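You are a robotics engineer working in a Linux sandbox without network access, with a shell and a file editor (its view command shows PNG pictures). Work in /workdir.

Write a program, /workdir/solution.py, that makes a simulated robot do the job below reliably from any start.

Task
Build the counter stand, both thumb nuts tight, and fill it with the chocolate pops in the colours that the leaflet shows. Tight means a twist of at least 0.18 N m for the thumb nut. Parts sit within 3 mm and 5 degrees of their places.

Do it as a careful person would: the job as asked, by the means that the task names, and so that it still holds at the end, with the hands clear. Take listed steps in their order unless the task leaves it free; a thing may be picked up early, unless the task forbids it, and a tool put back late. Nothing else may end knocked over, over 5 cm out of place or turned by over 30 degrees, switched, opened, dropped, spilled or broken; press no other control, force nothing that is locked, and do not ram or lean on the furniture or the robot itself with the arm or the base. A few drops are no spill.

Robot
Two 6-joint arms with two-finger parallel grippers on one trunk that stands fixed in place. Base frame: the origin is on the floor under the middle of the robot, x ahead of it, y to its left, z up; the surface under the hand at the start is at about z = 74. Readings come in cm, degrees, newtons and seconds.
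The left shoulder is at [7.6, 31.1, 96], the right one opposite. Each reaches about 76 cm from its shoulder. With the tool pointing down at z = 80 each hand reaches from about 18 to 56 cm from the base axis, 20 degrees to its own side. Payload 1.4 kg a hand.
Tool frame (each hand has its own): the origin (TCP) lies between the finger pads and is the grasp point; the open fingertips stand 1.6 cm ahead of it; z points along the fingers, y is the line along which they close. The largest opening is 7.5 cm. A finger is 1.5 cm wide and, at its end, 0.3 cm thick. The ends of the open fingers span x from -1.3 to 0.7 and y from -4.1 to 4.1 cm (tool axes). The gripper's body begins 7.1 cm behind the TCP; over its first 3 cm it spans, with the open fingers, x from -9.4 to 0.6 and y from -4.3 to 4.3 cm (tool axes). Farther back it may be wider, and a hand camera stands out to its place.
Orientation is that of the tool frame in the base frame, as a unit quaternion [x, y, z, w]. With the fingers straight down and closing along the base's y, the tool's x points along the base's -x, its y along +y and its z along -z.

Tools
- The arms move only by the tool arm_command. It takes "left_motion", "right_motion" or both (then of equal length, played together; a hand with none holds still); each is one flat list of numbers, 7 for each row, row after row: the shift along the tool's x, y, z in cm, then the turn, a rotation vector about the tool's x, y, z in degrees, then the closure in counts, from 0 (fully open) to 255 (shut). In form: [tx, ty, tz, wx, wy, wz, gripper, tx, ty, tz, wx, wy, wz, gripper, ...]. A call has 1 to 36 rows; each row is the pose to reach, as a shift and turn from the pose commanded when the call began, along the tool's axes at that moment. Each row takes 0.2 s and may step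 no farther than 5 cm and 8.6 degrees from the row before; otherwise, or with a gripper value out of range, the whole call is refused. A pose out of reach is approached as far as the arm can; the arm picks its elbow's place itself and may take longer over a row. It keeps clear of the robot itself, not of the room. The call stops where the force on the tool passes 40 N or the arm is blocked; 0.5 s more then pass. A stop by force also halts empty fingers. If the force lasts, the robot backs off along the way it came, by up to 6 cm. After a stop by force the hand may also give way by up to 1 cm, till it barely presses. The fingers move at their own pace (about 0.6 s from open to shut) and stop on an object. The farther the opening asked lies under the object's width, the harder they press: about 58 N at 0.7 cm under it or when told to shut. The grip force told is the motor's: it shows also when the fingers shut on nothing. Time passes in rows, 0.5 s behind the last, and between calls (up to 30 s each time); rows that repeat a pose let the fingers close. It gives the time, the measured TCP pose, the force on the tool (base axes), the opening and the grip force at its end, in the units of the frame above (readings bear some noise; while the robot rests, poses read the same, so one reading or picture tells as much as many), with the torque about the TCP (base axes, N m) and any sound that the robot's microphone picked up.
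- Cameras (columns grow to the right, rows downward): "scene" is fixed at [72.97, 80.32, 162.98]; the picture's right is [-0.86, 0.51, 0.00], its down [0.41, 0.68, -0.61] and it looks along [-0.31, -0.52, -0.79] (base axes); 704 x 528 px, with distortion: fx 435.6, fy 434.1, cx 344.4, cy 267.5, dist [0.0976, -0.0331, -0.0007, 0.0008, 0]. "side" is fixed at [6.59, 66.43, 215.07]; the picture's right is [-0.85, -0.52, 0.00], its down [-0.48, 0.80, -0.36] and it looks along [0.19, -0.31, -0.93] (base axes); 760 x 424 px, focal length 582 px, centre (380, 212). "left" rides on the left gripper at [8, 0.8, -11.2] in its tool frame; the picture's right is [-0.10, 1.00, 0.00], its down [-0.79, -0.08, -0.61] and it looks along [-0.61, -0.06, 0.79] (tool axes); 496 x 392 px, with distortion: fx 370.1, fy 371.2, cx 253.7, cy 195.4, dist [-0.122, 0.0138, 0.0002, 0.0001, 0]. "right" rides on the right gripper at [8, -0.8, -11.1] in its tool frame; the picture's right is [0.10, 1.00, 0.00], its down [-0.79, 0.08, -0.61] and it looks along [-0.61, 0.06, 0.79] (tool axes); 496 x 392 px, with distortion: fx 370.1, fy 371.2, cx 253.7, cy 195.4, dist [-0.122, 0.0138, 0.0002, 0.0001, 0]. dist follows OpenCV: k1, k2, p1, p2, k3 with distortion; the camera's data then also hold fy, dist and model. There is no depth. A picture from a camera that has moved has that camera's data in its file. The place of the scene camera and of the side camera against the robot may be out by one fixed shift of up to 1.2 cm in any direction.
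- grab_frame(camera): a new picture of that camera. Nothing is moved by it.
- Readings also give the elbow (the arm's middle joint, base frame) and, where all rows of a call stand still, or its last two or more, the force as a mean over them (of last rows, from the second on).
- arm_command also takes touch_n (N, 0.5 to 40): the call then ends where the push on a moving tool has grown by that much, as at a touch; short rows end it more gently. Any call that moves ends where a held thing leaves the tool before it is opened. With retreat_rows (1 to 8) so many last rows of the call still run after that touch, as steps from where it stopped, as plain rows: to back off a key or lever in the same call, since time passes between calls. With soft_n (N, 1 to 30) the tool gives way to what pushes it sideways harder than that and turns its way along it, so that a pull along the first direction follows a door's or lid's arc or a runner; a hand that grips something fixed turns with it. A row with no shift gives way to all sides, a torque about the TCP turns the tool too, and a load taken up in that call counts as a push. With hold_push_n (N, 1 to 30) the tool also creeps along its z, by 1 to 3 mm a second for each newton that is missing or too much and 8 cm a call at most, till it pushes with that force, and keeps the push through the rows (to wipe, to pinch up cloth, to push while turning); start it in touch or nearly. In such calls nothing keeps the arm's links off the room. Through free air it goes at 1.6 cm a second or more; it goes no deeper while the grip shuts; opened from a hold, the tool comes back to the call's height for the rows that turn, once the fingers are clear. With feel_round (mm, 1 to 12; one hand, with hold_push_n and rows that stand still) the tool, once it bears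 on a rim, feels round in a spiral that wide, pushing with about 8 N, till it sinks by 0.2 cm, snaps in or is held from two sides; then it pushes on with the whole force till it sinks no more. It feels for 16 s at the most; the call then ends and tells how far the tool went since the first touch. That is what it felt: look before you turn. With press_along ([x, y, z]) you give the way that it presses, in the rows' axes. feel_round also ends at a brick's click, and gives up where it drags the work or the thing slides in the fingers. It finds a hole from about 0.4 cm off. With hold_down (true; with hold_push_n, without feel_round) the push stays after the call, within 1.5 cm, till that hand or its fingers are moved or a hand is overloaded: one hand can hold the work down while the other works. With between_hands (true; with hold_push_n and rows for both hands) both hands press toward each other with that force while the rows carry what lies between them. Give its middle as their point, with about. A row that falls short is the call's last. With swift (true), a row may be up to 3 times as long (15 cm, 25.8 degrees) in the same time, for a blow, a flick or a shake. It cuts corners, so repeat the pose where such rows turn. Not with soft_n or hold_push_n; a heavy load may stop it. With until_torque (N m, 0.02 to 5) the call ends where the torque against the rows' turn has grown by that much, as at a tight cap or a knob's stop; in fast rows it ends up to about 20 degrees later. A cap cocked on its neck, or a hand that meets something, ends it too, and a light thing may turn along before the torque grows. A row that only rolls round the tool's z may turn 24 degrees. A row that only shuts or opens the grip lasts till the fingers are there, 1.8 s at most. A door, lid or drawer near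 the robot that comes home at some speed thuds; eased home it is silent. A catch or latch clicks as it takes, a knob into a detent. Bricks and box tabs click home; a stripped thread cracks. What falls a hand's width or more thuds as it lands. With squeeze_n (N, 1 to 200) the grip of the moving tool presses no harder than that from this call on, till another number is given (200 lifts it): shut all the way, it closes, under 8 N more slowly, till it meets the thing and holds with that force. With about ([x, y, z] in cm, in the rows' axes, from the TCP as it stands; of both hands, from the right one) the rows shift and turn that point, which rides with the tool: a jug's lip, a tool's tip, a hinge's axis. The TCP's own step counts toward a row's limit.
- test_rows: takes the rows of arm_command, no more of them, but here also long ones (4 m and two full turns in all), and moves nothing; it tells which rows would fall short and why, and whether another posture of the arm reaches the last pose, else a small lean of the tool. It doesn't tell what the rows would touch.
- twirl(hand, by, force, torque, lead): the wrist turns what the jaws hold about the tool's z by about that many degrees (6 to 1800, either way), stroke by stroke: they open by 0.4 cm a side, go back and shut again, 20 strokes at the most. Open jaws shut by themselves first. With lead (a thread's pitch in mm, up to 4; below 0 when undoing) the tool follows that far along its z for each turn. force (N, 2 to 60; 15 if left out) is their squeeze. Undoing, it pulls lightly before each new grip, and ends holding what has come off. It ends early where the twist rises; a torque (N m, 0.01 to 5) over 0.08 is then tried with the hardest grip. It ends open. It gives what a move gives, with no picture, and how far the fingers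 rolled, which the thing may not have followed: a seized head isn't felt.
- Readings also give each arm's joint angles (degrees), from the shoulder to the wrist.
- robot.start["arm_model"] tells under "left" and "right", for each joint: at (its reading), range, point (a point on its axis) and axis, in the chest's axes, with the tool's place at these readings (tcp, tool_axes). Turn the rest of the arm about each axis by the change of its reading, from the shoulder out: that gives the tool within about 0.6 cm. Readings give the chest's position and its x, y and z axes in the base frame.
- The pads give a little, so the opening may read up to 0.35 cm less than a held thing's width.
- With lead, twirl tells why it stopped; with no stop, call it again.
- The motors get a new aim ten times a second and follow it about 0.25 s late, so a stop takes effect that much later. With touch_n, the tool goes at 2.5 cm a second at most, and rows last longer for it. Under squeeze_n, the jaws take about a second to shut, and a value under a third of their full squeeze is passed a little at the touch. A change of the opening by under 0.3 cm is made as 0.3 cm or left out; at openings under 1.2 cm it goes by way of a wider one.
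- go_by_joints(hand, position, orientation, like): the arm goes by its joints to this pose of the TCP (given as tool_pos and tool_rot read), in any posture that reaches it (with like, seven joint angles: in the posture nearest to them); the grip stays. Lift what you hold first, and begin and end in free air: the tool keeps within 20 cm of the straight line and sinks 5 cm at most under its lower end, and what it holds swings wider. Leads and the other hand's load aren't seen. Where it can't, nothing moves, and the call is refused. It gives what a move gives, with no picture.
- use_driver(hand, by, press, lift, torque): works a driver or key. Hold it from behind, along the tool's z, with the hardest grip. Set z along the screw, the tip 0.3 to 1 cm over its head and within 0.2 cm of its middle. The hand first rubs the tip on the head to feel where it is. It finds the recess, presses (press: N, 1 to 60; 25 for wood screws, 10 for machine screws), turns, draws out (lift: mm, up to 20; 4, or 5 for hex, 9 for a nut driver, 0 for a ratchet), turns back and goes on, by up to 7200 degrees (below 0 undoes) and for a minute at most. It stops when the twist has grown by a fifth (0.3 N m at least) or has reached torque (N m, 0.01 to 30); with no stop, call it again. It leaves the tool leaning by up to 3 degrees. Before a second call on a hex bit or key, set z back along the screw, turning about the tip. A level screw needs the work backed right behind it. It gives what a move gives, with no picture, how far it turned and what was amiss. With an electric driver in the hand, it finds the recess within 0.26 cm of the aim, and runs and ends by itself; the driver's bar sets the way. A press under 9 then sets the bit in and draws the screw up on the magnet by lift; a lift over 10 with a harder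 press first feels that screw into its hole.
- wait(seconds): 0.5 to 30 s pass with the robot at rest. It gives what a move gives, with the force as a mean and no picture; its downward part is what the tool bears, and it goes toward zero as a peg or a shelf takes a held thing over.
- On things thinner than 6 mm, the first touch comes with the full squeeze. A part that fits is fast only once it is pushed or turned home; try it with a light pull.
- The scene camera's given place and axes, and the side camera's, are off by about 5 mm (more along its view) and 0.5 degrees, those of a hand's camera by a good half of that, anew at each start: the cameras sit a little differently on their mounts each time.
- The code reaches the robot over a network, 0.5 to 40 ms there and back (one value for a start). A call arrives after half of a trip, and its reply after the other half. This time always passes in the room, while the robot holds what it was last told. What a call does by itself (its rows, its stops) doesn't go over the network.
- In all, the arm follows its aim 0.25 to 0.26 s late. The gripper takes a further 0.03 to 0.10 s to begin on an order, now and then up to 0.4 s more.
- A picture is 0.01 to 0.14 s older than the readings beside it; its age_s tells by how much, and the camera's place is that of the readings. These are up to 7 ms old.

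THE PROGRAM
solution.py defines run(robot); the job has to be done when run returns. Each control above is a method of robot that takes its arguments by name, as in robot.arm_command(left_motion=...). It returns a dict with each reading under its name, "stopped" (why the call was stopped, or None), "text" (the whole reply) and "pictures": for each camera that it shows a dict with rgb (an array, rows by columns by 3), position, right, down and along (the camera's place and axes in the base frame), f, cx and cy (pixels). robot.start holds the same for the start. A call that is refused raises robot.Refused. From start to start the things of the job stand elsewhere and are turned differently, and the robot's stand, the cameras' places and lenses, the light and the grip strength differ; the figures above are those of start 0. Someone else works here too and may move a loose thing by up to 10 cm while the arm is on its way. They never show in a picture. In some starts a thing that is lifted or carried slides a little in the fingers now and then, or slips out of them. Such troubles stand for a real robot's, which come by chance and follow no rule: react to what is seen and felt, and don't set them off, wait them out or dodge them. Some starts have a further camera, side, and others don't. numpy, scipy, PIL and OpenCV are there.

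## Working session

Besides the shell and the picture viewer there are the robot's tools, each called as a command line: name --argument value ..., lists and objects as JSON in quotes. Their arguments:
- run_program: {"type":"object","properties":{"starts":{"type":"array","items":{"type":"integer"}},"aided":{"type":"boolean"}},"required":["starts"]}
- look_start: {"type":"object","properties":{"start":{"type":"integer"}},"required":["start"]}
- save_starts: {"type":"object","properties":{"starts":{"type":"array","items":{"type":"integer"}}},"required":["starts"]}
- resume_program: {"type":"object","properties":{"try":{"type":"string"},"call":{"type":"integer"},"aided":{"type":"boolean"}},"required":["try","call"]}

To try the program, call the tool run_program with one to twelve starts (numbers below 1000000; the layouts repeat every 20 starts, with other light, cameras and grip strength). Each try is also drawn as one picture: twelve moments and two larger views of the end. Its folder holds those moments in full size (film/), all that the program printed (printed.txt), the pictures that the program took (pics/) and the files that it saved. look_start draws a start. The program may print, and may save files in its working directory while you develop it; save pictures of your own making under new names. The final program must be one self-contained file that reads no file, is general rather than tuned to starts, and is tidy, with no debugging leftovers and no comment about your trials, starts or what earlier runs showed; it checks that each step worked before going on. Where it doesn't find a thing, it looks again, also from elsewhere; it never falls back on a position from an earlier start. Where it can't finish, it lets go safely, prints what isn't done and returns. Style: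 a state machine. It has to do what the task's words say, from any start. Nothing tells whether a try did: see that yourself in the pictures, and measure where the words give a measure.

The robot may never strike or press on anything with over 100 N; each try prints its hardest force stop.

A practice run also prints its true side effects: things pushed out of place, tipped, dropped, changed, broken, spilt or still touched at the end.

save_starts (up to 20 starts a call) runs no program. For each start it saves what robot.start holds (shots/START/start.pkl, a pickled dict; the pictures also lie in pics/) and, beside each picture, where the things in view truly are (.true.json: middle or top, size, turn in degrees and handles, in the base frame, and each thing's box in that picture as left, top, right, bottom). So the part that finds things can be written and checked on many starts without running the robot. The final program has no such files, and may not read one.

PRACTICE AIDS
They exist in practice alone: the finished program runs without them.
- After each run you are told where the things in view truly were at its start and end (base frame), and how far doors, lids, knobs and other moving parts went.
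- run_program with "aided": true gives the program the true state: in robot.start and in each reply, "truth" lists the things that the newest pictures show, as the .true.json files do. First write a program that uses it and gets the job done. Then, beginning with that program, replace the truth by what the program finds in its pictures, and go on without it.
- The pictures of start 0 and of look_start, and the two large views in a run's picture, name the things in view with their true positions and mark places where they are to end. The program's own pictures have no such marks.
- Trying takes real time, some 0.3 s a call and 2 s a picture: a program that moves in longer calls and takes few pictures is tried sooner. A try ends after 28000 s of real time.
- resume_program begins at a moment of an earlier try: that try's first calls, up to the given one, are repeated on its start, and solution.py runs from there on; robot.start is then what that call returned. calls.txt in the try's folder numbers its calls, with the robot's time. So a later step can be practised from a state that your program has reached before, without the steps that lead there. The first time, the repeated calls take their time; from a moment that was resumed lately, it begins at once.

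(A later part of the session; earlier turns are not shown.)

```bash
cd /workdir; cat src/p2.py src/p3.py
```

```text
# -------------------------------------------------------------------------------------- shapes

# A convex piece of a thing: the hull of its corners, grown by a radius; the colour of the piece;
# the colour against which its outline counts (None: any other); the spacing of outline samples.
Piece = namedtuple('Piece', 'corners radius colour ground spacing')


def box_corners(half_x, half_y, low, high, inset=0.0):
    return grid([inset - half_x, half_x - inset], [inset - half_y, half_y - inset], [low + inset, high - inset])


def tube_corners(x, y, radius, low, high):
    rim = heading(np.arange(0, 360, 15)) * radius * 1.005
    return np.vstack([rim + [x, y, low], rim + [x, y, high]])


# The stand's frame: origin on the table under its middle, x from the front sockets to the rods.
BASE_TOP, SOCKET, ROD_TOP = 2.2, 1.8, 9.4
PILLAR_HEIGHT, NUT_HEIGHT, NUT_WIDTH, SHELF_THICK = 5.0, 1.6, 2.8, 1.0
SHELF_TOP = BASE_TOP + PILLAR_HEIGHT + SHELF_THICK
ROW_X, ROD_Y = 4.2, 12.5
BASE_ROW, SHELF_ROW = 5.4 * np.arange(2, -3, -1), 5.4 * np.arange(1.5, -2, -1)
BALL, STICK, STICK_RADIUS = 1.5, 7.4, 0.22

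BASE_SHAPE = [Piece(box_corners(7, 15, 0.13, BASE_TOP, 0.18), 0.18, 'wood', 'table', 0.5)] + [
    Piece(tube_corners(-ROW_X, y, 0.7, BASE_TOP, BASE_TOP + SOCKET), 0, 'brass', 'plain', 0.3) for y in BASE_ROW]
THREADS = {y: Piece(tube_corners(ROW_X, y, 0.37, 8.26, 9.35), 0, 'steel', 'plain', 0.13) for y in (ROD_Y, -ROD_Y)}
SHELF_SHAPE = [Piece(box_corners(2, 14.8, -SHELF_THICK / 2, SHELF_THICK / 2, 0.1), 0.1, 'wood', 'table', 0.5)] + [
    Piece(tube_corners(0, y, 0.7, SHELF_THICK / 2, SHELF_THICK / 2 + SOCKET), 0, 'brass', 'plain', 0.3)
    for y in SHELF_ROW]

# The leaflet's frame: origin under the middle of its lower edge, x away from the reader.
PAGE = pose(rot(30 * EY))
DIAGRAM, DIAGRAM_SCALE = PAGE @ along([0, -15.5, 6.6], -EX, EZ), 0.307
DIAGRAM_SHAPE = [Piece(DIAGRAM_SCALE * box_corners(7, 15, -0.02, 0.02), 0, 'ink', 'paper', 0.15)]
FLAVOURS = ('milk', 'white', 'ruby')
ROUND = {'pillar': (1.2, PILLAR_HEIGHT / 2), 'nut': (NUT_WIDTH / 2, NUT_HEIGHT / 2)}

# A pop's frame has its origin in the ball and z pointing from the stick's tip to the ball.
SHAPES = {
    'shelf': SHELF_SHAPE,
    'pillar': [Piece(tube_corners(0, 0, 1.2, -PILLAR_HEIGHT / 2, PILLAR_HEIGHT / 2), 0, 'brown', None, 0.25)],
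    'nut': [Piece(tube_corners(0, 0, 1.25, 0.15 - NUT_HEIGHT / 2, NUT_HEIGHT / 2 - 0.15), 0.15, 'metal', None, 0.15)],
    'block': [Piece(box_corners(4.8, 12.5, 0, 2.6), 0, 'paper', 'table', 0.7)],
    'leaflet': [Piece(apply(PAGE, box_corners(0.02, 21, 0, 29.7)), 0, 'paper', 'table', 0.7)],
    **{flavour: [Piece(np.zeros((1, 3)), BALL, flavour, None, 0.2),
                 Piece(vec(0, 0, [-BALL - 0.5, STICK_RADIUS - STICK]), STICK_RADIUS, 'stick', None, 0.2)]
       for flavour in FLAVOURS}}

# Three thin rings are drizzled round each ball, square to the stick.
RINGS = {flavour: [Piece(rot(vec(0, 0, np.arange(0, 360, 8))) @ rot(-latitude * EY) @ (1.553 * EX), 0, flavour, 'ring', 0)
                   for latitude in (10, 33, 56)] for flavour in FLAVOURS}


def placed(shape, T):
    return [piece._replace(corners=apply(T, piece.corners)) for piece in shape]


def lying(angle):
    """The direction from the ball to the tip of a pop that lies on the table with this heading."""
    drop = (BALL - STICK_RADIUS) / STICK
    return heading(angle) * np.sqrt(1 - drop ** 2) - drop * EZ


def finger_corners(side, gap):
    """A finger as three convex pieces, from its tip backward, in the tool's frame."""
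    cuts = [(1.6, -0.57, 0.67, 0.28), (-1.4, -2.84, 0.78, 0.72), (-3.0, -4.1, 0.7, 1.3),
            (-5.4, -10.3, 0.7, 2.4), (-7.1, -10.3, 0.7, 2.4)]
    rings = [grid([back, front], [side * gap / 2, side * (gap / 2 + thick)], [z]) for z, back, front, thick in cuts]
    return [np.vstack(rings[:2]), np.vstack(rings[1:3]), np.vstack(rings[2:])]


FINGERTIP_SHAPE = [Piece(finger_corners(side, 7.62)[0], 0, 'dark', None, 0.15) for side in (1, -1)]


def outline(piece, T, eye):
    """Points on the outline of a piece as seen from the eye, and the outward normals there."""
    corners = apply(T, piece.corners)
    if piece.ground == 'ring':
        corners = corners[angle_between(corners - T[:3, 3], eye - corners) < 68]
        return corners, unit(np.cross(np.cross(T[:3, 2], corners - T[:3, 3]), corners - eye))
    view = along(eye, corners.mean(0) - eye)
    local = apply(inv(view), corners)
    if len(corners) == 1:
        count = int(2 * np.pi * piece.radius / piece.spacing)
        lean = min(piece.radius / local[0, 2], 0.9)
        normals = (heading(np.arange(count) * 360 / count) * np.sqrt(1 - lean ** 2) - lean * EZ) @ view[:3, :3].T
        return corners + piece.radius * normals, normals
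    seen = 100 * local[:, :2] / np.maximum(local[:, 2:], 1)
    a = corners[cv2.convexHull(seen.astype(np.float32), returnPoints=False)[:, 0]]
    b = np.roll(a, -1, 0)
    counts = np.maximum(norm(b - a) // piece.spacing, 1).astype(int)
    side = np.repeat(np.arange(len(a)), counts)
    share = (np.arange(len(side)) - np.repeat(np.cumsum(counts) - counts, counts) + 0.5) / counts[side]
    normals = unit(np.cross(b - eye, a - eye))[side]
    return a[side] + (b - a)[side] * share[:, None] + piece.radius * normals, normals


# ------------------------------------------------------------------------------------ pictures

def above(x, limit, width):
    return 0.5 + 0.5 * np.tanh((x - limit) / (2 * width))


def below(x, limit, width):
    return above(-x, -limit, width)


# How much a pixel looks like each material, from its redness, blueness and brightness: the logs
# of red over green, of blue over green and of the mean, each less that of the green table.
COLOURS = {
    'table': lambda r, b, v: below(r, .12, .02) * above(b, -.2, .04) * below(b, .12, .03) * above(v, -.85, .08),
    'wood': lambda r, b, v: above(r, .27, .03) * below(b, -.08, .03) * above(b, -.55, .06) * above(v, -.9, .1),
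    'brass': lambda r, b, v: below(b, -.55, .06) * above(r, .1, .04),
    'metal': lambda r, b, v: below(b, -.42, .05) * above(r, .1, .04),
    'brown': lambda r, b, v: above(r, .3, .03) * below(b, .02, .02) * above(b, -.42, .04) * below(v, -.22, .07),
    'milk': lambda r, b, v: above(r, .27, .02) * above(b + .75 * r, .13, .015) * below(b, .04, .015),
    'ruby': lambda r, b, v: above(r, .3, .03) * above(b, .06, .015),
    'white': lambda r, b, v: above(r, .115, .015) * below(r, .3, .015) * above(b, -.13, .02) * below(b, .055, .01)
    * above(v, -.6, .1),
    'pale': lambda r, b, v: above(r, .1, .02) * below(r, .29, .02) * above(b, -.02, .02) * above(v, -.4, .08),
    'stick': lambda r, b, v: above(r, .09, .02) * below(r, .3, .02) * above(b, -.04, .02) * below(b, .16, .015)
    * above(v, -.7, .08),
    'steel': lambda r, b, v: above(r, .11, .015) * below(r, .28, .02) * above(b, .03, .015) * below(b, .17, .015),
    'dark': lambda r, b, v: above(r, .08, .03) * below(r, .33, .03) * above(b, -.08, .03) * below(v, -.35, .08),
}
COLOURS['paper'] = lambda *c: np.maximum(COLOURS['white'](*c), COLOURS['pale'](*c))
COLOURS['gleam'] = lambda r, b, v: above(r, .22, .03) * below(b, -.05, .03)
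COLOURS['ink'] = lambda r, b, v: above(r, .3, .03) * below(b, -.1, .03)
COLOURS['plain'] = lambda *c: COLOURS['wood'](*c) + COLOURS['table'](*c)


def tones(rgb, blur=0.7):
    logs = np.log(cv2.GaussianBlur(rgb.astype(np.float32), (0, 0), blur) + 6)
    return np.dstack([logs[..., 0] - logs[..., 1], logs[..., 2] - logs[..., 1], logs.mean(-1)])


def sample(image, uv, outside=0):
    """The image at the given pixel places, of any shape."""
    places = np.asarray(uv, np.float32).reshape(-1, 2)
    padded = np.resize(places, (len(places) // 1024 + 1, 1024, 2))
    values = cv2.remap(image, padded, None, cv2.INTER_LINEAR, borderValue=outside)
    return values.reshape((-1,) + image.shape[2:])[:len(places)].reshape(uv.shape[:-1] + image.shape[2:])


class Lens:
    """The optics of a hand camera and the table's colour as it shows it."""

    def __init__(self, data):
        self.focal = np.array([data['f'], data.get('fy', data['f'])])
        self.centre = np.array([data['cx'], data['cy']])
        self.distortion = np.array(data.get('dist', np.zeros(5)), float)
        self.size = np.array(data['rgb'].shape[1::-1])
        self.table_tones = []

    def project(self, local):
        n = np.clip(local[..., :2] / np.maximum(local[..., 2:], 0.5), -1.3, 1.3)
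        x, y, r = n[..., 0], n[..., 1], (n * n).sum(-1)
        k1, k2, p1, p2, k3 = self.distortion
        skew = vec(2 * p1 * x * y + p2 * (r + 2 * x * x), p1 * (r + 2 * y * y) + 2 * p2 * x * y)
        return (n * (1 + r * (k1 + r * (k2 + r * k3)))[..., None] + skew) * self.focal + self.centre

    def rays(self, uv):
        n = (np.asarray(uv, float) - self.centre) / self.focal
        for _ in range(6):
            n = n + (uv - self.project(vec(n[..., 0], n[..., 1], 1))) / self.focal
        return unit(vec(n[..., 0], n[..., 1], 1))

    def learn_table(self, rgb):
        red, blue, value = np.moveaxis(tones(rgb, 1.5)[::3, ::3], -1, 0)
        green = (red < -0.08) & (red > -0.6) & (blue > -0.45) & (blue < 0.15) & (value > 4.1)
        if green.mean() > 0.08 and len(self.table_tones) < 15:
            self.table_tones.append([np.median(c[green]) for c in (red, blue, value)])

    @property
    def table(self):
        return np.median(self.table_tones or [[-0.2, -0.1, 4.8]], 0).astype(np.float32)


@lru_cache(maxsize=32)
def open_view(lens, hand, gap):
    """The pixels that a hand's own gripper leaves free."""
    free = np.ones(lens.size[::-1], np.uint8)
    rail = grid([-9.4, 0.6], [-4.5, 4.5], [-10.1, -6.6])
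    for corners in finger_corners(1, gap) + finger_corners(-1, gap) + [rail]:
        uv = lens.project(apply(inv(camera_mount(hand)), corners))
        cv2.fillConvexPoly(free, cv2.convexHull(uv.astype(np.int32)), 0)
    return cv2.erode(free, np.ones((15, 15), np.uint8), borderValue=1).astype(np.float32)


class Picture:
    """A picture of a hand camera, with the camera's pose and the doubt about that pose."""

    def __init__(self, rgb, lens, hand, q, gap, camera, doubt):
        self.rgb, self.lens, self.hand, self.q, self.gap = rgb, lens, hand, q, gap
        self.camera, self.doubt, self.maps = camera, doubt, {}
        self.free = open_view(lens, hand, round(gap, 1))
        self.blockers, self.on_stand = np.zeros((0, 4)), None

    @property
    def eye(self):
        return self.camera[:3, 3]

    @cached_property
    def tones(self):
        return tones(self.rgb) - self.lens.table

    @cached_property
    def clear(self):
        """The pixels that are covered neither by the own gripper nor by the other arm."""
        width, height = self.lens.size
        uv = vec(np.arange(2, width, 4), np.arange(2, height, 4)[:, None])
        covered = hidden(self.eye, self.eye + 28 * self.rays(uv), self.blockers).astype(np.float32)
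        return self.free * (cv2.resize(covered, (int(width), int(height))) < 0.1)

    def colour(self, name):
        if name not in self.maps:
            self.maps[name] = COLOURS[name](*np.moveaxis(self.tones, -1, 0)).astype(np.float32)
        return self.maps[name]

    def thin_lines(self, flavour):
        """How much each pixel looks like a ring on a ball of this flavour."""
        sign = -1 if flavour == 'white' else 1
        if sign not in self.maps:
            green = sign * np.log(cv2.GaussianBlur(self.rgb[..., 1].astype(np.float32), (0, 0), 0.6) + 6)
            lines = cv2.morphologyEx(green, cv2.MORPH_TOPHAT, cv2.getStructuringElement(cv2.MORPH_ELLIPSE, (7, 7)))
            self.maps[sign] = np.tanh(2 * np.maximum(lines - 0.05, 0))
        return self.maps[sign]

    def apart_from(self, things):
        """The free pixels, less those that the things cover."""
        free = self.free.copy()
        for piece, T in [(piece, thing.pose) for thing in things for piece in SHAPES[thing.kind]]:
            rim = outline(piece._replace(radius=piece.radius + 0.15), T, self.eye)[0]
            if ((rim - self.eye) @ self.camera[:3, 2]).min() > 1:
                cv2.fillConvexPoly(free, cv2.convexHull(self.project(rim).astype(np.int32)), 0)
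        return free

    def project(self, points):
        return self.lens.project((points - self.eye) @ self.camera[:3, :3])

    def rays(self, uv):
        return self.lens.rays(uv) @ self.camera[:3, :3].T

    def at_height(self, uv, z):
        rays = self.rays(uv)
        return self.eye + rays * ((z - self.eye[2]) / np.minimum(rays[..., 2], -1e-3))[..., None]

    def sees(self, points):
        """Which points lie in the picture, neither behind the own gripper nor behind the other arm."""
        ahead = (points - self.eye) @ self.camera[:3, 2] > 3
        return ahead & (sample(self.free, self.project(points)) > 0.9) & ~hidden(self.eye, points, self.blockers)


def hidden(eye, points, spheres):
    """Which lines of sight from the eye to the points pass through one of the spheres."""
    ray = (points - eye)[..., None, :]
    centres = spheres[:, :3] - np.asarray(eye)[..., None, :]
    share = (centres * ray).sum(-1) / (ray * ray).sum(-1)
    return ((share > 0) & (share < 1) & (norm(centres - share[..., None] * ray) < spheres[:, 3])).any(-1)


# ----------------------------------------------------------------------------- outline fitting

Edges = namedtuple('Edges', 'points normals scale offset found piece')
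Fit = namedtuple('Fit', 'pose doubt support')
EDGE_NOISE, EDGE_BIAS = 0.6, 0.6


def in_hull(polygon, uv, margin):
    """Which pixel places lie in the hull of the polygon's corners, grown by a margin."""
    a = cv2.convexHull(polygon.astype(np.float32))[:, 0]
    sides = unit(np.roll(a, -1, 0) - a)
    return (((uv[:, None] - a) * sides[:, ::-1] * [1, -1]).sum(-1) < margin).all(1)


def profile(picture, piece, line, inner, upness):
    """Colours on lines across a piece's outline, and how well the two sides suit it at the inner places.

    A ring is summed up across, so that it shows as an edge.
    """
    if piece.ground == 'ring':
        ring = sample(picture.thin_lines(piece.colour), line)
        return 20 * (np.cumsum(ring, 1) - ring / 2)[..., None] * np.ones(3), ring[:, inner]
    inside = sample(picture.colour(piece.colour), line)
    if piece.colour == 'metal':
        inside[upness > 0.15] = sample(picture.colour('gleam'), line)[upness > 0.15]
    ground = sample(picture.colour(piece.ground), line) if piece.ground else 1 - 0.8 * inside
    match = (inside[:, inner - 3] + inside[:, inner - 4]) * (ground[:, inner + 3] + ground[:, inner + 4]) / 4
    if not piece.ground and piece.colour != 'dark':
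        match *= 1 - sample(picture.colour('dark'), line)[:, inner + 6]
    return 60 * inside[..., None] * np.ones(3) if piece.colour == 'steel' else sample(picture.rgb, line).astype(float), match


def find_edges(picture, shape, T, reach, vote=False):
    """For each visible outline point of a shape, how many pixels outward its edge is seen.
< truncated lines 298-418 >
....85 * local[..., 2:]).all(-1) & (local[..., 2] < 80)
            uv, weight = np.full(seen.shape + (2,), -9, np.float32), np.zeros_like(seen)
            uv[inside] = picture.lens.project(local[inside])
            weight[inside] = np.minimum(40 / norm(local[inside]), 1.3) ** 2
            weight *= cv2.remap(picture.clear, uv, None, cv2.INTER_NEAREST)
            total = total + np.atleast_3d(cv2.remap(paint(picture), uv, None, cv2.INTER_LINEAR)) * weight[..., None]
            seen += weight
        return total / (seen[..., None] + 1e-3), seen

    def stencil(self, pattern, size, yaw=0.0):
        """A pattern(x, y) on cells of this grid, turned by yaw."""
        steps = np.arange(-int(size / self.step), int(size / self.step) + 1) * self.step
        local = vec(steps[:, None], steps, 0) @ rot(yaw * EZ)
        return pattern(local[..., 0], local[..., 1]).astype(np.float32)

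    def match(self, evidence, pattern, size, yaws):
        """Where a pattern of ones and minus ones fits evidence between -1 and 1 best, and how well."""
        best = (-1, None)
        for yaw in yaws:
            stencil = self.stencil(pattern, size, yaw)
            for sign in (1, -1):
                stencil[sign * stencil > 0] /= 2 * (sign * stencil > 0).sum()
            scores = cv2.filter2D(evidence.astype(np.float32), -1, stencil, borderType=cv2.BORDER_CONSTANT)
            i, j = np.unravel_index(scores.argmax(), scores.shape)
            best = max(best, (scores[i, j], flat(self.x[i], self.y[j], yaw)), key=lambda found: found[0])
        return best


def rectangle(half_x, half_y, rim=1.6):
    def pattern(x, y):
        out = np.maximum(np.abs(x) - half_x, np.abs(y) - half_y)
        return 1.0 * (out < -0.2) - ((out > 0.4) & (out < rim))
    return pattern


def woodwork(picture):
    return np.maximum(picture.colour('wood'), picture.colour('brass'))


def match_stand(pictures, view, yaws=np.arange(-90, 90, 4)):
    """The pose of the stand's base, to about a centimetre, and how well it matches."""
    wood, seen = view.lay(pictures, woodwork, BASE_TOP)
    score, T = view.match((2 * wood[..., 0] - 1) * (seen > 0.1), rectangle(7, 15, 2.5), 20, yaws)

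    def brass_in_front(T):
        strip = apply(T, grid(np.arange(-6.5, -1.5, 0.3), np.arange(-13, 13, 0.3), [BASE_TOP + SOCKET / 2]))
        return sum(sample(p.colour('brass') * p.free, p.project(strip)).sum() for p in pictures)

    return score, max(T, T @ pose(rot(180 * EZ)), key=brass_in_front)


def aim_at_stand(picture, shape, stand, reach=90):
    """The picture's camera, turned so that the stand at the given pose covers the wood that it shows."""
    area = np.zeros(np.add(picture.free.shape, 2 * reach), np.float32)
    for piece in shape:
        if piece.colour == 'wood':
            cv2.fillPoly(area, [(picture.project(outline(piece, stand, picture.eye)[0]) + reach).astype(np.int32)], 1)
    scores = cv2.matchTemplate(area, (2 * woodwork(picture) - 1) * picture.free, cv2.TM_CCORR)
    right, down = np.degrees((reach - np.array(cv2.minMaxLoc(scores)[3])) / picture.lens.focal)
    return picture.camera @ pose(rot([down, -right, 0]))



def match_box(pictures, view, paint, half_x, half_y, height, count=1):
    """The poses, on the table, of up to count boxes whose top has the given paint."""
    colour, seen = view.lay(pictures, paint, height)
    evidence, found = (2 * colour[..., 0] - 1) * (seen > 0.1), []
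    for _ in range(count):
        score, T = view.match(evidence, rectangle(half_x, half_y), half_y + 3, np.arange(-90, 90, 3))
        if score > 0.55:
            found.append(T)
            evidence[(np.abs(apply(inv(T), view.points(0))[..., :2]) < [half_x + 1, half_y + 1]).all(-1)] = -1
    return found


def match_leaflet(pictures, view):
    """The pose of the leaflet, from where its lower edge meets the table, and how well it matches."""
    def edge(x, y):
        page, flank = (x > 0.2) & (np.abs(y) < 20.5), (np.abs(y) > 22) & (np.abs(y) < 29) & (x > -2.5)
        return 1.0 * (page & (x < 1.8)) - ((x < -0.5) & (x > -1.5) & (np.abs(y) < 22) | flank & (x < 1.5))

    paper, seen = view.lay(pictures, lambda p: p.colour('paper'), 0.3)
    return view.match((2 * paper[..., 0] - 1) * (seen > 0.1), edge, 30, np.arange(-45, 45, 2))


def nearest_views(pictures, point, count=5):
    showing = [p for p in pictures if p.sees(point[None])[0]]
    return sorted(showing, key=lambda p: norm(p.eye - point))[:count]


def agreement(fit):
    """The share of the visible outline of a fitted thing's first piece that was found."""
    agreeing, visible = fit.support[:, 0].sum(0)
    return agreeing / (visible + 4)


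def filling(picture, piece, T):
    """The share of a piece's face that has the piece's colour in a picture."""
    centre = apply(T, piece.corners.mean(0))
    face = centre + (outline(piece, T, picture.eye)[0] - centre) * np.array([0.45, 0.75])[:, None, None]
    face = face[picture.sees(face)]
    return sample(picture.colour(piece.colour), picture.project(face)).sum() / (len(face) + 4)


def likeness(pictures, kind, fit):
    """How well outline and colour bear out a fit; pictures in which the thing is covered count less."""
    agreeing, visible = fit.support[:, 0].T
    merits = np.array([filling(p, SHAPES[kind][0], fit.pose) for p in pictures]) * agreeing / (visible + 4)
    return np.average(merits, weights=(merits + 0.3) * (visible + 1))


DIRECTIONS = unit(RNG.normal(size=(5000, 3)))


def find_stick(pictures, ball, flavour, directions):
    """Of the directions from a ball to the tip of its stick, the one that the pictures bear out best, and how well."""
    steps = np.append(np.linspace(BALL + 0.5, STICK - 0.4, 12), STICK + np.array([0.6, 1.0, 1.4]))
    signs, total, count = np.where(steps < STICK, 1, -1), 0, 0
    for picture in pictures:
        centre = fit_thing([picture], SHAPES[flavour][:1], pose(p=ball), spread([0.01] * 3, [0.2] * 3), 5).pose[:3, 3]
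        sight = unit(centre - picture.eye)
        points = centre + directions[:, None] * steps[:, None]
        aside = 0.5 * unit(np.cross(directions, sight))[:, None]
        shown = picture.sees(points) & (norm(np.cross(points - centre, sight)) > BALL + 0.15)
        uv = picture.project(np.array([points, points + aside, points - aside]))
        pale, bright = sample(picture.colour('stick'), uv), sample(picture.tones[..., 2], uv)
        line = pale[0] - np.maximum(pale[1:].min(0), 0.5 * pale[1:].max(0))
        ridge = np.minimum(pale[0], np.abs(bright[0] - bright[1:]).min(0) / 0.15)
        total = total + (np.maximum(line, 0.7 * ridge) * shown) @ signs
        count = count + shown[:, signs > 0].sum(1)
    scores = total / (0.5 * count + 0.5 * count.max() + 6)
    return directions[scores.argmax()], scores.max()


def seek_ball(picture, flavour, T, doubt, reach):
    """The pose near T at which the colour and the rings of a ball best suit a picture."""
    turns = np.vstack([np.zeros(3), 1.3 * RNG.multivariate_normal(np.zeros(3), doubt[:3, :3], 24)])
    shifts = grid(*[np.arange(-reach, reach + 1, 1.5)] * 2)
    shifts, ball = shifts[norm(shifts) <= reach], T[:3, 3]

    def mean_at(image, points):
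        uv = picture.project(points) + shifts[:, None]
        free = sample(picture.free, uv)
        return (sample(image, uv) * free).sum(1) / (free.sum(1) + 12)

    spokes, colour = outline(SHAPES[flavour][0], T, picture.eye)[0] - ball, picture.colour(flavour)
    face = mean_at(colour, ball + np.vstack([0.5 * spokes, 0.85 * spokes])) - mean_at(colour, ball + 1.15 * spokes)
    poses = twisted(T, np.column_stack([turns, 0 * turns]))
    rings = [np.vstack([outline(ring, P, picture.eye)[0] for ring in RINGS[flavour]]) for P in poses]
    scores = face + 1.5 * np.array([mean_at(picture.thin_lines(flavour), points) for points in rings])
    turn, shift = np.unravel_index(np.argmax(scores - 0.1 * (norm(shifts) / reach) ** 2), scores.shape)
    ray = picture.rays(picture.project(ball) + shifts[shift])
    return pose(poses[turn, :3, :3], picture.eye + ray * norm(ball - picture.eye))


def refit_pop(pictures, flavour, T, doubt, reach):
    """A pop's pose near T: first by its ball and rings, then with its stick as well."""
    nearest = min(pictures, key=lambda picture: norm(picture.eye - T[:3, 3]))
    ball = fit_thing(pictures, SHAPES[flavour][:1] + RINGS[flavour], T, doubt, 5, seek_ball(nearest, flavour, T, doubt, reach))
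    turns = RNG.multivariate_normal(np.zeros(3), ball.doubt[:3, :3] + np.eye(3), 600) * RNG.uniform(0, 2.5, (600, 1))
    stick, score = find_stick(pictures, ball.pose[:3, 3], flavour, -rot(turns) @ ball.pose[:3, 2])
    guess = along(ball.pose[:3, 3], -stick, T[:3, 0]) if score > 0.25 else ball.pose
    fit = fit_thing(pictures, SHAPES[flavour] + RINGS[flavour], T, doubt, 4, guess)
    agreeing, visible = fit.support[:, 2:].sum(1).T
    return fit.pose, max(likeness(pictures, flavour, fit), (agreeing / (visible + 12)).max() ** 2)


def refit(pictures, kind, T, doubt, reach):
    """The pose of a thing that is expected near T, and how well the pictures bear it out."""
    if kind in FLAVOURS:
        return refit_pop(pictures, kind, T, doubt, reach)
    fit = fit_thing(pictures, SHAPES[kind], T, doubt, reach)
    return fit.pose, likeness(pictures, kind, fit)


def fit_pop(pictures, flavour, ball):
    """The pose of a pop that lies or leans about a ball, and whether its stick was made out."""
    stick, score = find_stick(pictures, ball, flavour, lying(np.arange(0, 360, 1.5)))
    if score < 0.65 or ball[2] > TABLE + BALL + 0.5:
        other, other_score = find_stick(pictures, ball, flavour, DIRECTIONS[ball[2] + STICK * DIRECTIONS[:, 2] > TABLE - 0.3])
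        if other_score > score + 0.12 or ball[2] > TABLE + BALL + 0.5:
            stick, score = other, other_score
    T = along(ball, -stick)
    return fit_thing(pictures, SHAPES[flavour], T, spread([4] * 3, [0.2] * 3), 4).pose, score > 0.25


# For each small kind: its radius, and the heights at which its middle is looked for.
SMALL = {'pillar': (1.2, (1.5, 2.8, 4.1)), 'nut': (1.4, (1.5, 2.8, 9.6)),
         **{flavour: (BALL, (1.5, 2.8, 4.1, 6.0, 8.2, 9.6)) for flavour in FLAVOURS}}
LOOKALIKES = ('pillar', 'milk')


def blobs(pictures, view):
    """Round patches in the colours of the small kinds, as kind and point, the best borne out first."""
    found = []
    for height in SMALL['milk'][1]:
        kinds = [kind for kind in SMALL if height in SMALL[kind][1]]
        colours, seen = view.lay(pictures, lambda p: np.dstack([p.colour(SHAPES[k][0].colour) for k in kinds]), height)
        for kind, colour in zip(kinds, np.moveaxis(colours, -1, 0)):
            disc = view.stencil(lambda x, y: np.hypot(x, y) < SMALL[kind][0] - 0.2, 4)
            ring = view.stencil(lambda x, y: np.abs(np.hypot(x, y) - SMALL[kind][0] - 1.2) < 0.5, 4)
            score = cv2.filter2D(np.ascontiguousarray(colour), -1, disc / disc.sum() - ring / ring.sum())
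            peaks = (score > 0.22) & (score == ndimage.maximum_filter(score, int(2.4 / view.step) | 1))
            ranks = score[peaks] * np.minimum(seen[peaks], 4) ** 0.5 * (1 if height == BALL else 0.7)
            found += [(rank, kind, point) for rank, point in zip(ranks, view.points(height)[peaks])]
    return [blob[1:] for blob in sorted(found, key=lambda blob: -blob[0])]


def floor_under(point, solids):
    """The height of whatever lies under a point."""
    heights = np.arange(TABLE, point[2], 0.1)
    return heights[clearance(vec(*point[:2], heights, 0)[:, None], solids, 0) < 0].max(initial=TABLE)


def first_guesses(kind, point, floor):
    """Poses that a small thing about a point may have, with their doubt and a handicap."""
    if kind in FLAVOURS:
        return [(pose(p=point), spread([0.01] * 3, [0.8, 0.8, 0.25 if point[2] < TABLE + 2 else 0.7]), 0)]
    radius, half = ROUND[kind]
    return [(flat(*point[:2], 0, floor + half), spread([0.3, 0.3, 0.01], [0.8, 0.8, 0.25]), 0)] + [
        (along([*point[:2], floor + radius], heading(yaw)), spread([1, 1, 15], [0.8, 0.8, 0.25]), 0.12)
        for yaw in range(0, 180, 30)]


def identify(pictures, kinds, point, floor):
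    """Which of the kinds lies about a point, as likeness, kind and pose."""
    options = [(handicap, kind, T, doubt) for kind in kinds for T, doubt, handicap in first_guesses(kind, point, floor)]
    best = (0, None, None)
    for handicap, kind, T, doubt in sorted(options, key=lambda option: option[0]):
        if not handicap or best[0] < 0.5:
            fit = fit_thing(pictures, SHAPES[kind][:1], T, doubt, 12)
            best = max(best, (likeness(pictures, kind, fit) - handicap, kind, fit.pose), key=lambda found: found[0])
    return best


def before_page(eye, point, leaflet):
    """Whether a point, seen from the eye, has the leaflet's drawings behind it."""
    a, b = apply(inv(leaflet @ PAGE), [eye, point])
    _, y, z = a + (b - a) * a[0] / (a[0] - b[0])
    return a[0] < b[0] and abs(y) < 20.5 and 1 < z < 30


def spot(pictures, view, solids, leaflet):
    """The small things that the pictures show, apart from the solids and from what is drawn on the leaflet."""
    things, bodies = [], []
    for kind, point in blobs(pictures, view):
        if distance(point, solids + bodies) < 0.5:
            continue
        showing = [p for p in nearest_views(pictures, point, 8) if in_sight(p.eye[None], point[None], solids, 0).all()
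                   and in_sight(np.array([p.eye, 2 * point - p.eye]), point[None], bodies, 0.3).all()][:5]
        telling = [p for p in showing if not before_page(p.eye, point, leaflet)]
        ball = Piece(np.zeros((1, 3)), 1.2, SHAPES[kind][0].colour, None, 0.3)
        if not telling or np.mean([filling(p, ball, pose(p=point)) for p in telling]) < 0.3:
            continue
        merit, kind, T = identify(showing, LOOKALIKES if kind in LOOKALIKES else [kind], point, floor_under(point, solids))
        if merit > 0.3 and distance(T[:3, 3], solids + bodies) > 0.6:
            things.append(Thing(kind, T, merit))
            if kind in FLAVOURS:
                things[-1].pose, things[-1].whole = fit_pop(nearest_views(pictures, T[:3, 3]) or showing, kind, T[:3, 3])
            bodies += things[-1].solids[:1]
    return things



def read_dots(picture, T, dots):
    """The flavours of the dots on a diagram near T, or None if they are not clear."""
    fit = fit_thing([picture], DIAGRAM_SHAPE, T, spread([1] * 3, [0.7] * 3), 20)
    disc = np.vstack([radius * heading(np.arange(0, 360, 30)) for radius in (0.1, 0.2, 0.3)])
    points = apply(fit.pose, dots[:, None] + disc)
    if agreement(fit) < 0.6 or not picture.sees(points).all():
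        return None
    paper = np.median(sample(picture.tones, picture.project(apply(fit.pose, grid([-2.9, 2.9], [-3, 0, 3], [0])))), 0)
    red, blue, _ = (sample(picture.tones, picture.project(points)).mean(1) - paper).T
    return [('white' if r < 0.17 else 'ruby' if b > -0.08 else 'milk') for r, b in zip(red, blue)]
```

```bash
cd /workdir; sed -n 294,400p src/p2.py; sed -n 1,25p src/p3.py
```

```text
def find_edges(picture, shape, T, reach, vote=False):
    """For each visible outline point of a shape, how many pixels outward its edge is seen.

    With vote, the points first agree on one shift of the whole outline.
    """
    steps = np.arange(-reach - 3, reach + 3.01, 0.5)
    inner = np.arange(6, len(steps) - 6)
    rims, rows = [outline(piece, T, picture.eye) for piece in shape], []
    for index, (piece, (points, normals)) in enumerate(zip(shape, rims)):
        shown = picture.sees(points)
        for other, rim in zip(shape, rims):
            behind_ball = piece.colour == 'stick' and other is shape[0]
            if behind_ball or other is not piece and other.ground == piece.ground == 'table':
                shown &= ~in_hull(picture.project(rim[0]), picture.project(points), 3)
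        points, normals = points[shown], normals[shown]
        uv = picture.project(points)
        ahead = (picture.project(points + 0.02 * normals) - uv) / 0.02
        line = uv[:, None] + unit(ahead)[:, None] * steps[:, None]
        rgb, match = profile(picture, piece, line, inner, normals @ T[:3, 2] * np.sign((picture.eye - T[:3, 3]) @ T[:3, 2]))
        contrast = norm(rgb[:, inner + 2] - rgb[:, inner - 2])
        rows.append((points, normals, ahead, rgb, match, contrast, np.full(len(points), index)))
    points, normals, ahead, rgb, match, contrast, piece = (np.concatenate(column) for column in zip(*rows))
    score = match * contrast / (contrast + 30)
    each, expected, width = np.arange(len(points)), np.zeros(len(points)), 2.0 * reach
    if vote and len(points):
        shifts = grid(*[np.arange(-reach, reach + 1)] * 2)
        offsets = shifts[norm(shifts) <= reach] @ unit(ahead).T
        votes = ndimage.maximum_filter1d(score, 5, axis=1)[each, np.rint(2 * (offsets + reach)).astype(int)]
        expected, width = offsets[np.argmax(votes.sum(1) * (1 - 0.2 * np.mean(offsets ** 2, 1) / reach ** 2))], 4.0
    best = np.argmax(score * np.exp(-((steps[inner] - expected[:, None]) / width) ** 2), 1)
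    window = rgb[each[:, None], inner[best, None] + np.arange(-4, 5)]
    step = window[:, 0] - window[:, -1]
    share = np.einsum('nkc,nc->nk', window[:, 1:-1] - window[:, -1:], step) / ((step ** 2).sum(1)[:, None] + 1e-6)
    offset = steps[inner[best]] + 0.5 * np.clip(share, -0.2, 1.2).sum(1) - 1.5
    found = (match[each, best] > 0.2) & (contrast[each, best] > 9)
    return Edges(points, normals, norm(ahead), offset, found, piece)


def edge_slopes(edges, origin):
    """Pixels by which each edge moves outward per unit of a twist of the thing about origin."""
    turn = np.radians(np.cross(edges.points - origin, edges.normals))
    return np.hstack([turn, edges.normals]) * edges.scale[:, None]


def edge_equations(edges, slopes, slack, tolerance, guess):
    """Normal equations for the first six unknowns; the others, with covariance slack, drop out."""
    J = np.hstack([slopes, edges.piece[:, None] == 0, edges.piece[:, None] > 0])
    prior = np.zeros((J.shape[1],) * 2)
    prior[6:-2, 6:-2], prior[-2:, -2:] = np.linalg.inv(slack), np.eye(2) / EDGE_BIAS ** 2
    rest, miss = np.zeros(J.shape[1] - 6), edges.offset - J[:, :6] @ guess
    for soft in (2 * tolerance, tolerance, tolerance):
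        weight = edges.found / (1 + ((miss - J[:, 6:] @ rest) / soft) ** 2) / EDGE_NOISE ** 2
        H, g = J.T @ (J * weight[:, None]) + prior, J.T @ (weight * edges.offset)
        rest = np.linalg.solve(H[6:, 6:], g[6:] - H[6:, :6] @ guess)
    gain = H[:6, 6:] @ np.linalg.inv(H[6:, 6:])
    agree = edges.found & (np.abs(miss - J[:, 6:] @ rest) < 1.2)
    return H[:6, :6] - gain @ H[6:, :6], g[:6] - gain @ g[6:], agree


def narrowing(reach):
    return [int(np.ceil(max(reach * share, 3))) for share in (1, 0.6, 0.3, 0.15, 0)]


def fit_thing(pictures, shape, T, doubt, reach=8, guess=None):
    """The pose of a shape, near T with the covariance doubt, that best explains the pictures.

    The support holds, per picture and piece, the numbers of agreeing and of visible outline points.
    """
    start, prior, T = T, np.linalg.inv(doubt), T if guess is None else guess
    for round_, pixels in enumerate(narrowing(reach)):
        found = [find_edges(p, shape, T, pixels, vote=round_ == 0) for p in pictures]
        slopes = [np.hstack([edge_slopes(e, T[:3, 3]), edge_slopes(e, p.eye)]) for e, p in zip(found, pictures)]
        step = np.zeros(6)
        for tolerance in (pixels, pixels / 2, pixels / 4):
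            parts = [edge_equations(e, J, p.doubt, tolerance, step) for e, J, p in zip(found, slopes, pictures)]
            H = prior + sum(part[0] for part in parts)
            step = np.linalg.solve(H, prior @ twist_to(T, start) + sum(part[1] for part in parts))
        T = twisted(T, step)
    support = [[np.bincount(e.piece, part[2], len(shape)), np.bincount(e.piece, minlength=len(shape))]
               for e, part in zip(found, parts)]
    return Fit(T, np.linalg.inv(H), np.array(support, float).transpose(0, 2, 1))


def fit_camera(picture, shape, T, reach):
    """Moves a picture's camera so that a shape at T fits it.

    Gives the pose that the edges alone ask for, its information matrix and the agreement of each edge.
    """
    start, prior = picture.camera, np.linalg.inv(picture.doubt)
    for round_, pixels in enumerate(narrowing(reach)):
        edges = find_edges(picture, shape, T, pixels, vote=round_ == 0)
        step = np.zeros(6)
        for tolerance in (pixels, pixels / 2, pixels / 4):
            H, g, agree = edge_equations(edges, -edge_slopes(edges, picture.eye), np.zeros((0, 0)), tolerance, step)
            step = np.linalg.solve(H + prior, g + prior @ twist_to(picture.camera, start))
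        last, picture.camera = picture.camera, twisted(picture.camera, step)
    picture.doubt = np.linalg.inv(H + prior)
    loose = np.linalg.inv(spread([3] * 3, [1.5] * 3))
    return twisted(last, np.linalg.solve(H + loose, g + loose @ step)), H, agree


# ------------------------------------------------------------------------------ finding things

class Overhead:
    """A grid over a part of the table, onto which pictures are laid as if seen from above."""

    def __init__(self, low, high, step=0.4):
        self.x, self.y, self.step = np.arange(low[0], high[0], step), np.arange(low[1], high[1], step), step

    @classmethod
    def around(cls, point, radius, step=0.4):
        return cls(point[:2] - radius, point[:2] + radius, step)

    def points(self, height):
        return vec(self.x[:, None], self.y, TABLE + height)

    def lay(self, pictures, paint, height):
        """The mean of paint(picture) in the plane at that height, and how much each cell was seen."""
        points = self.points(height).astype(np.float32)
        total, seen = 0, np.zeros(points.shape[:2], np.float32)
        for picture in pictures:
            local = (points - picture.eye.astype(np.float32)) @ picture.camera[:3, :3].astype(np.float32)
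            inside = (np.abs(local[..., :2]) < 0.85 * local[..., 2:]).all(-1) & (local[..., 2] < 80)
            uv, weight = np.full(seen.shape + (2,), -9, np.float32), np.zeros_like(seen)
            uv[inside] = picture.lens.project(local[inside])
```

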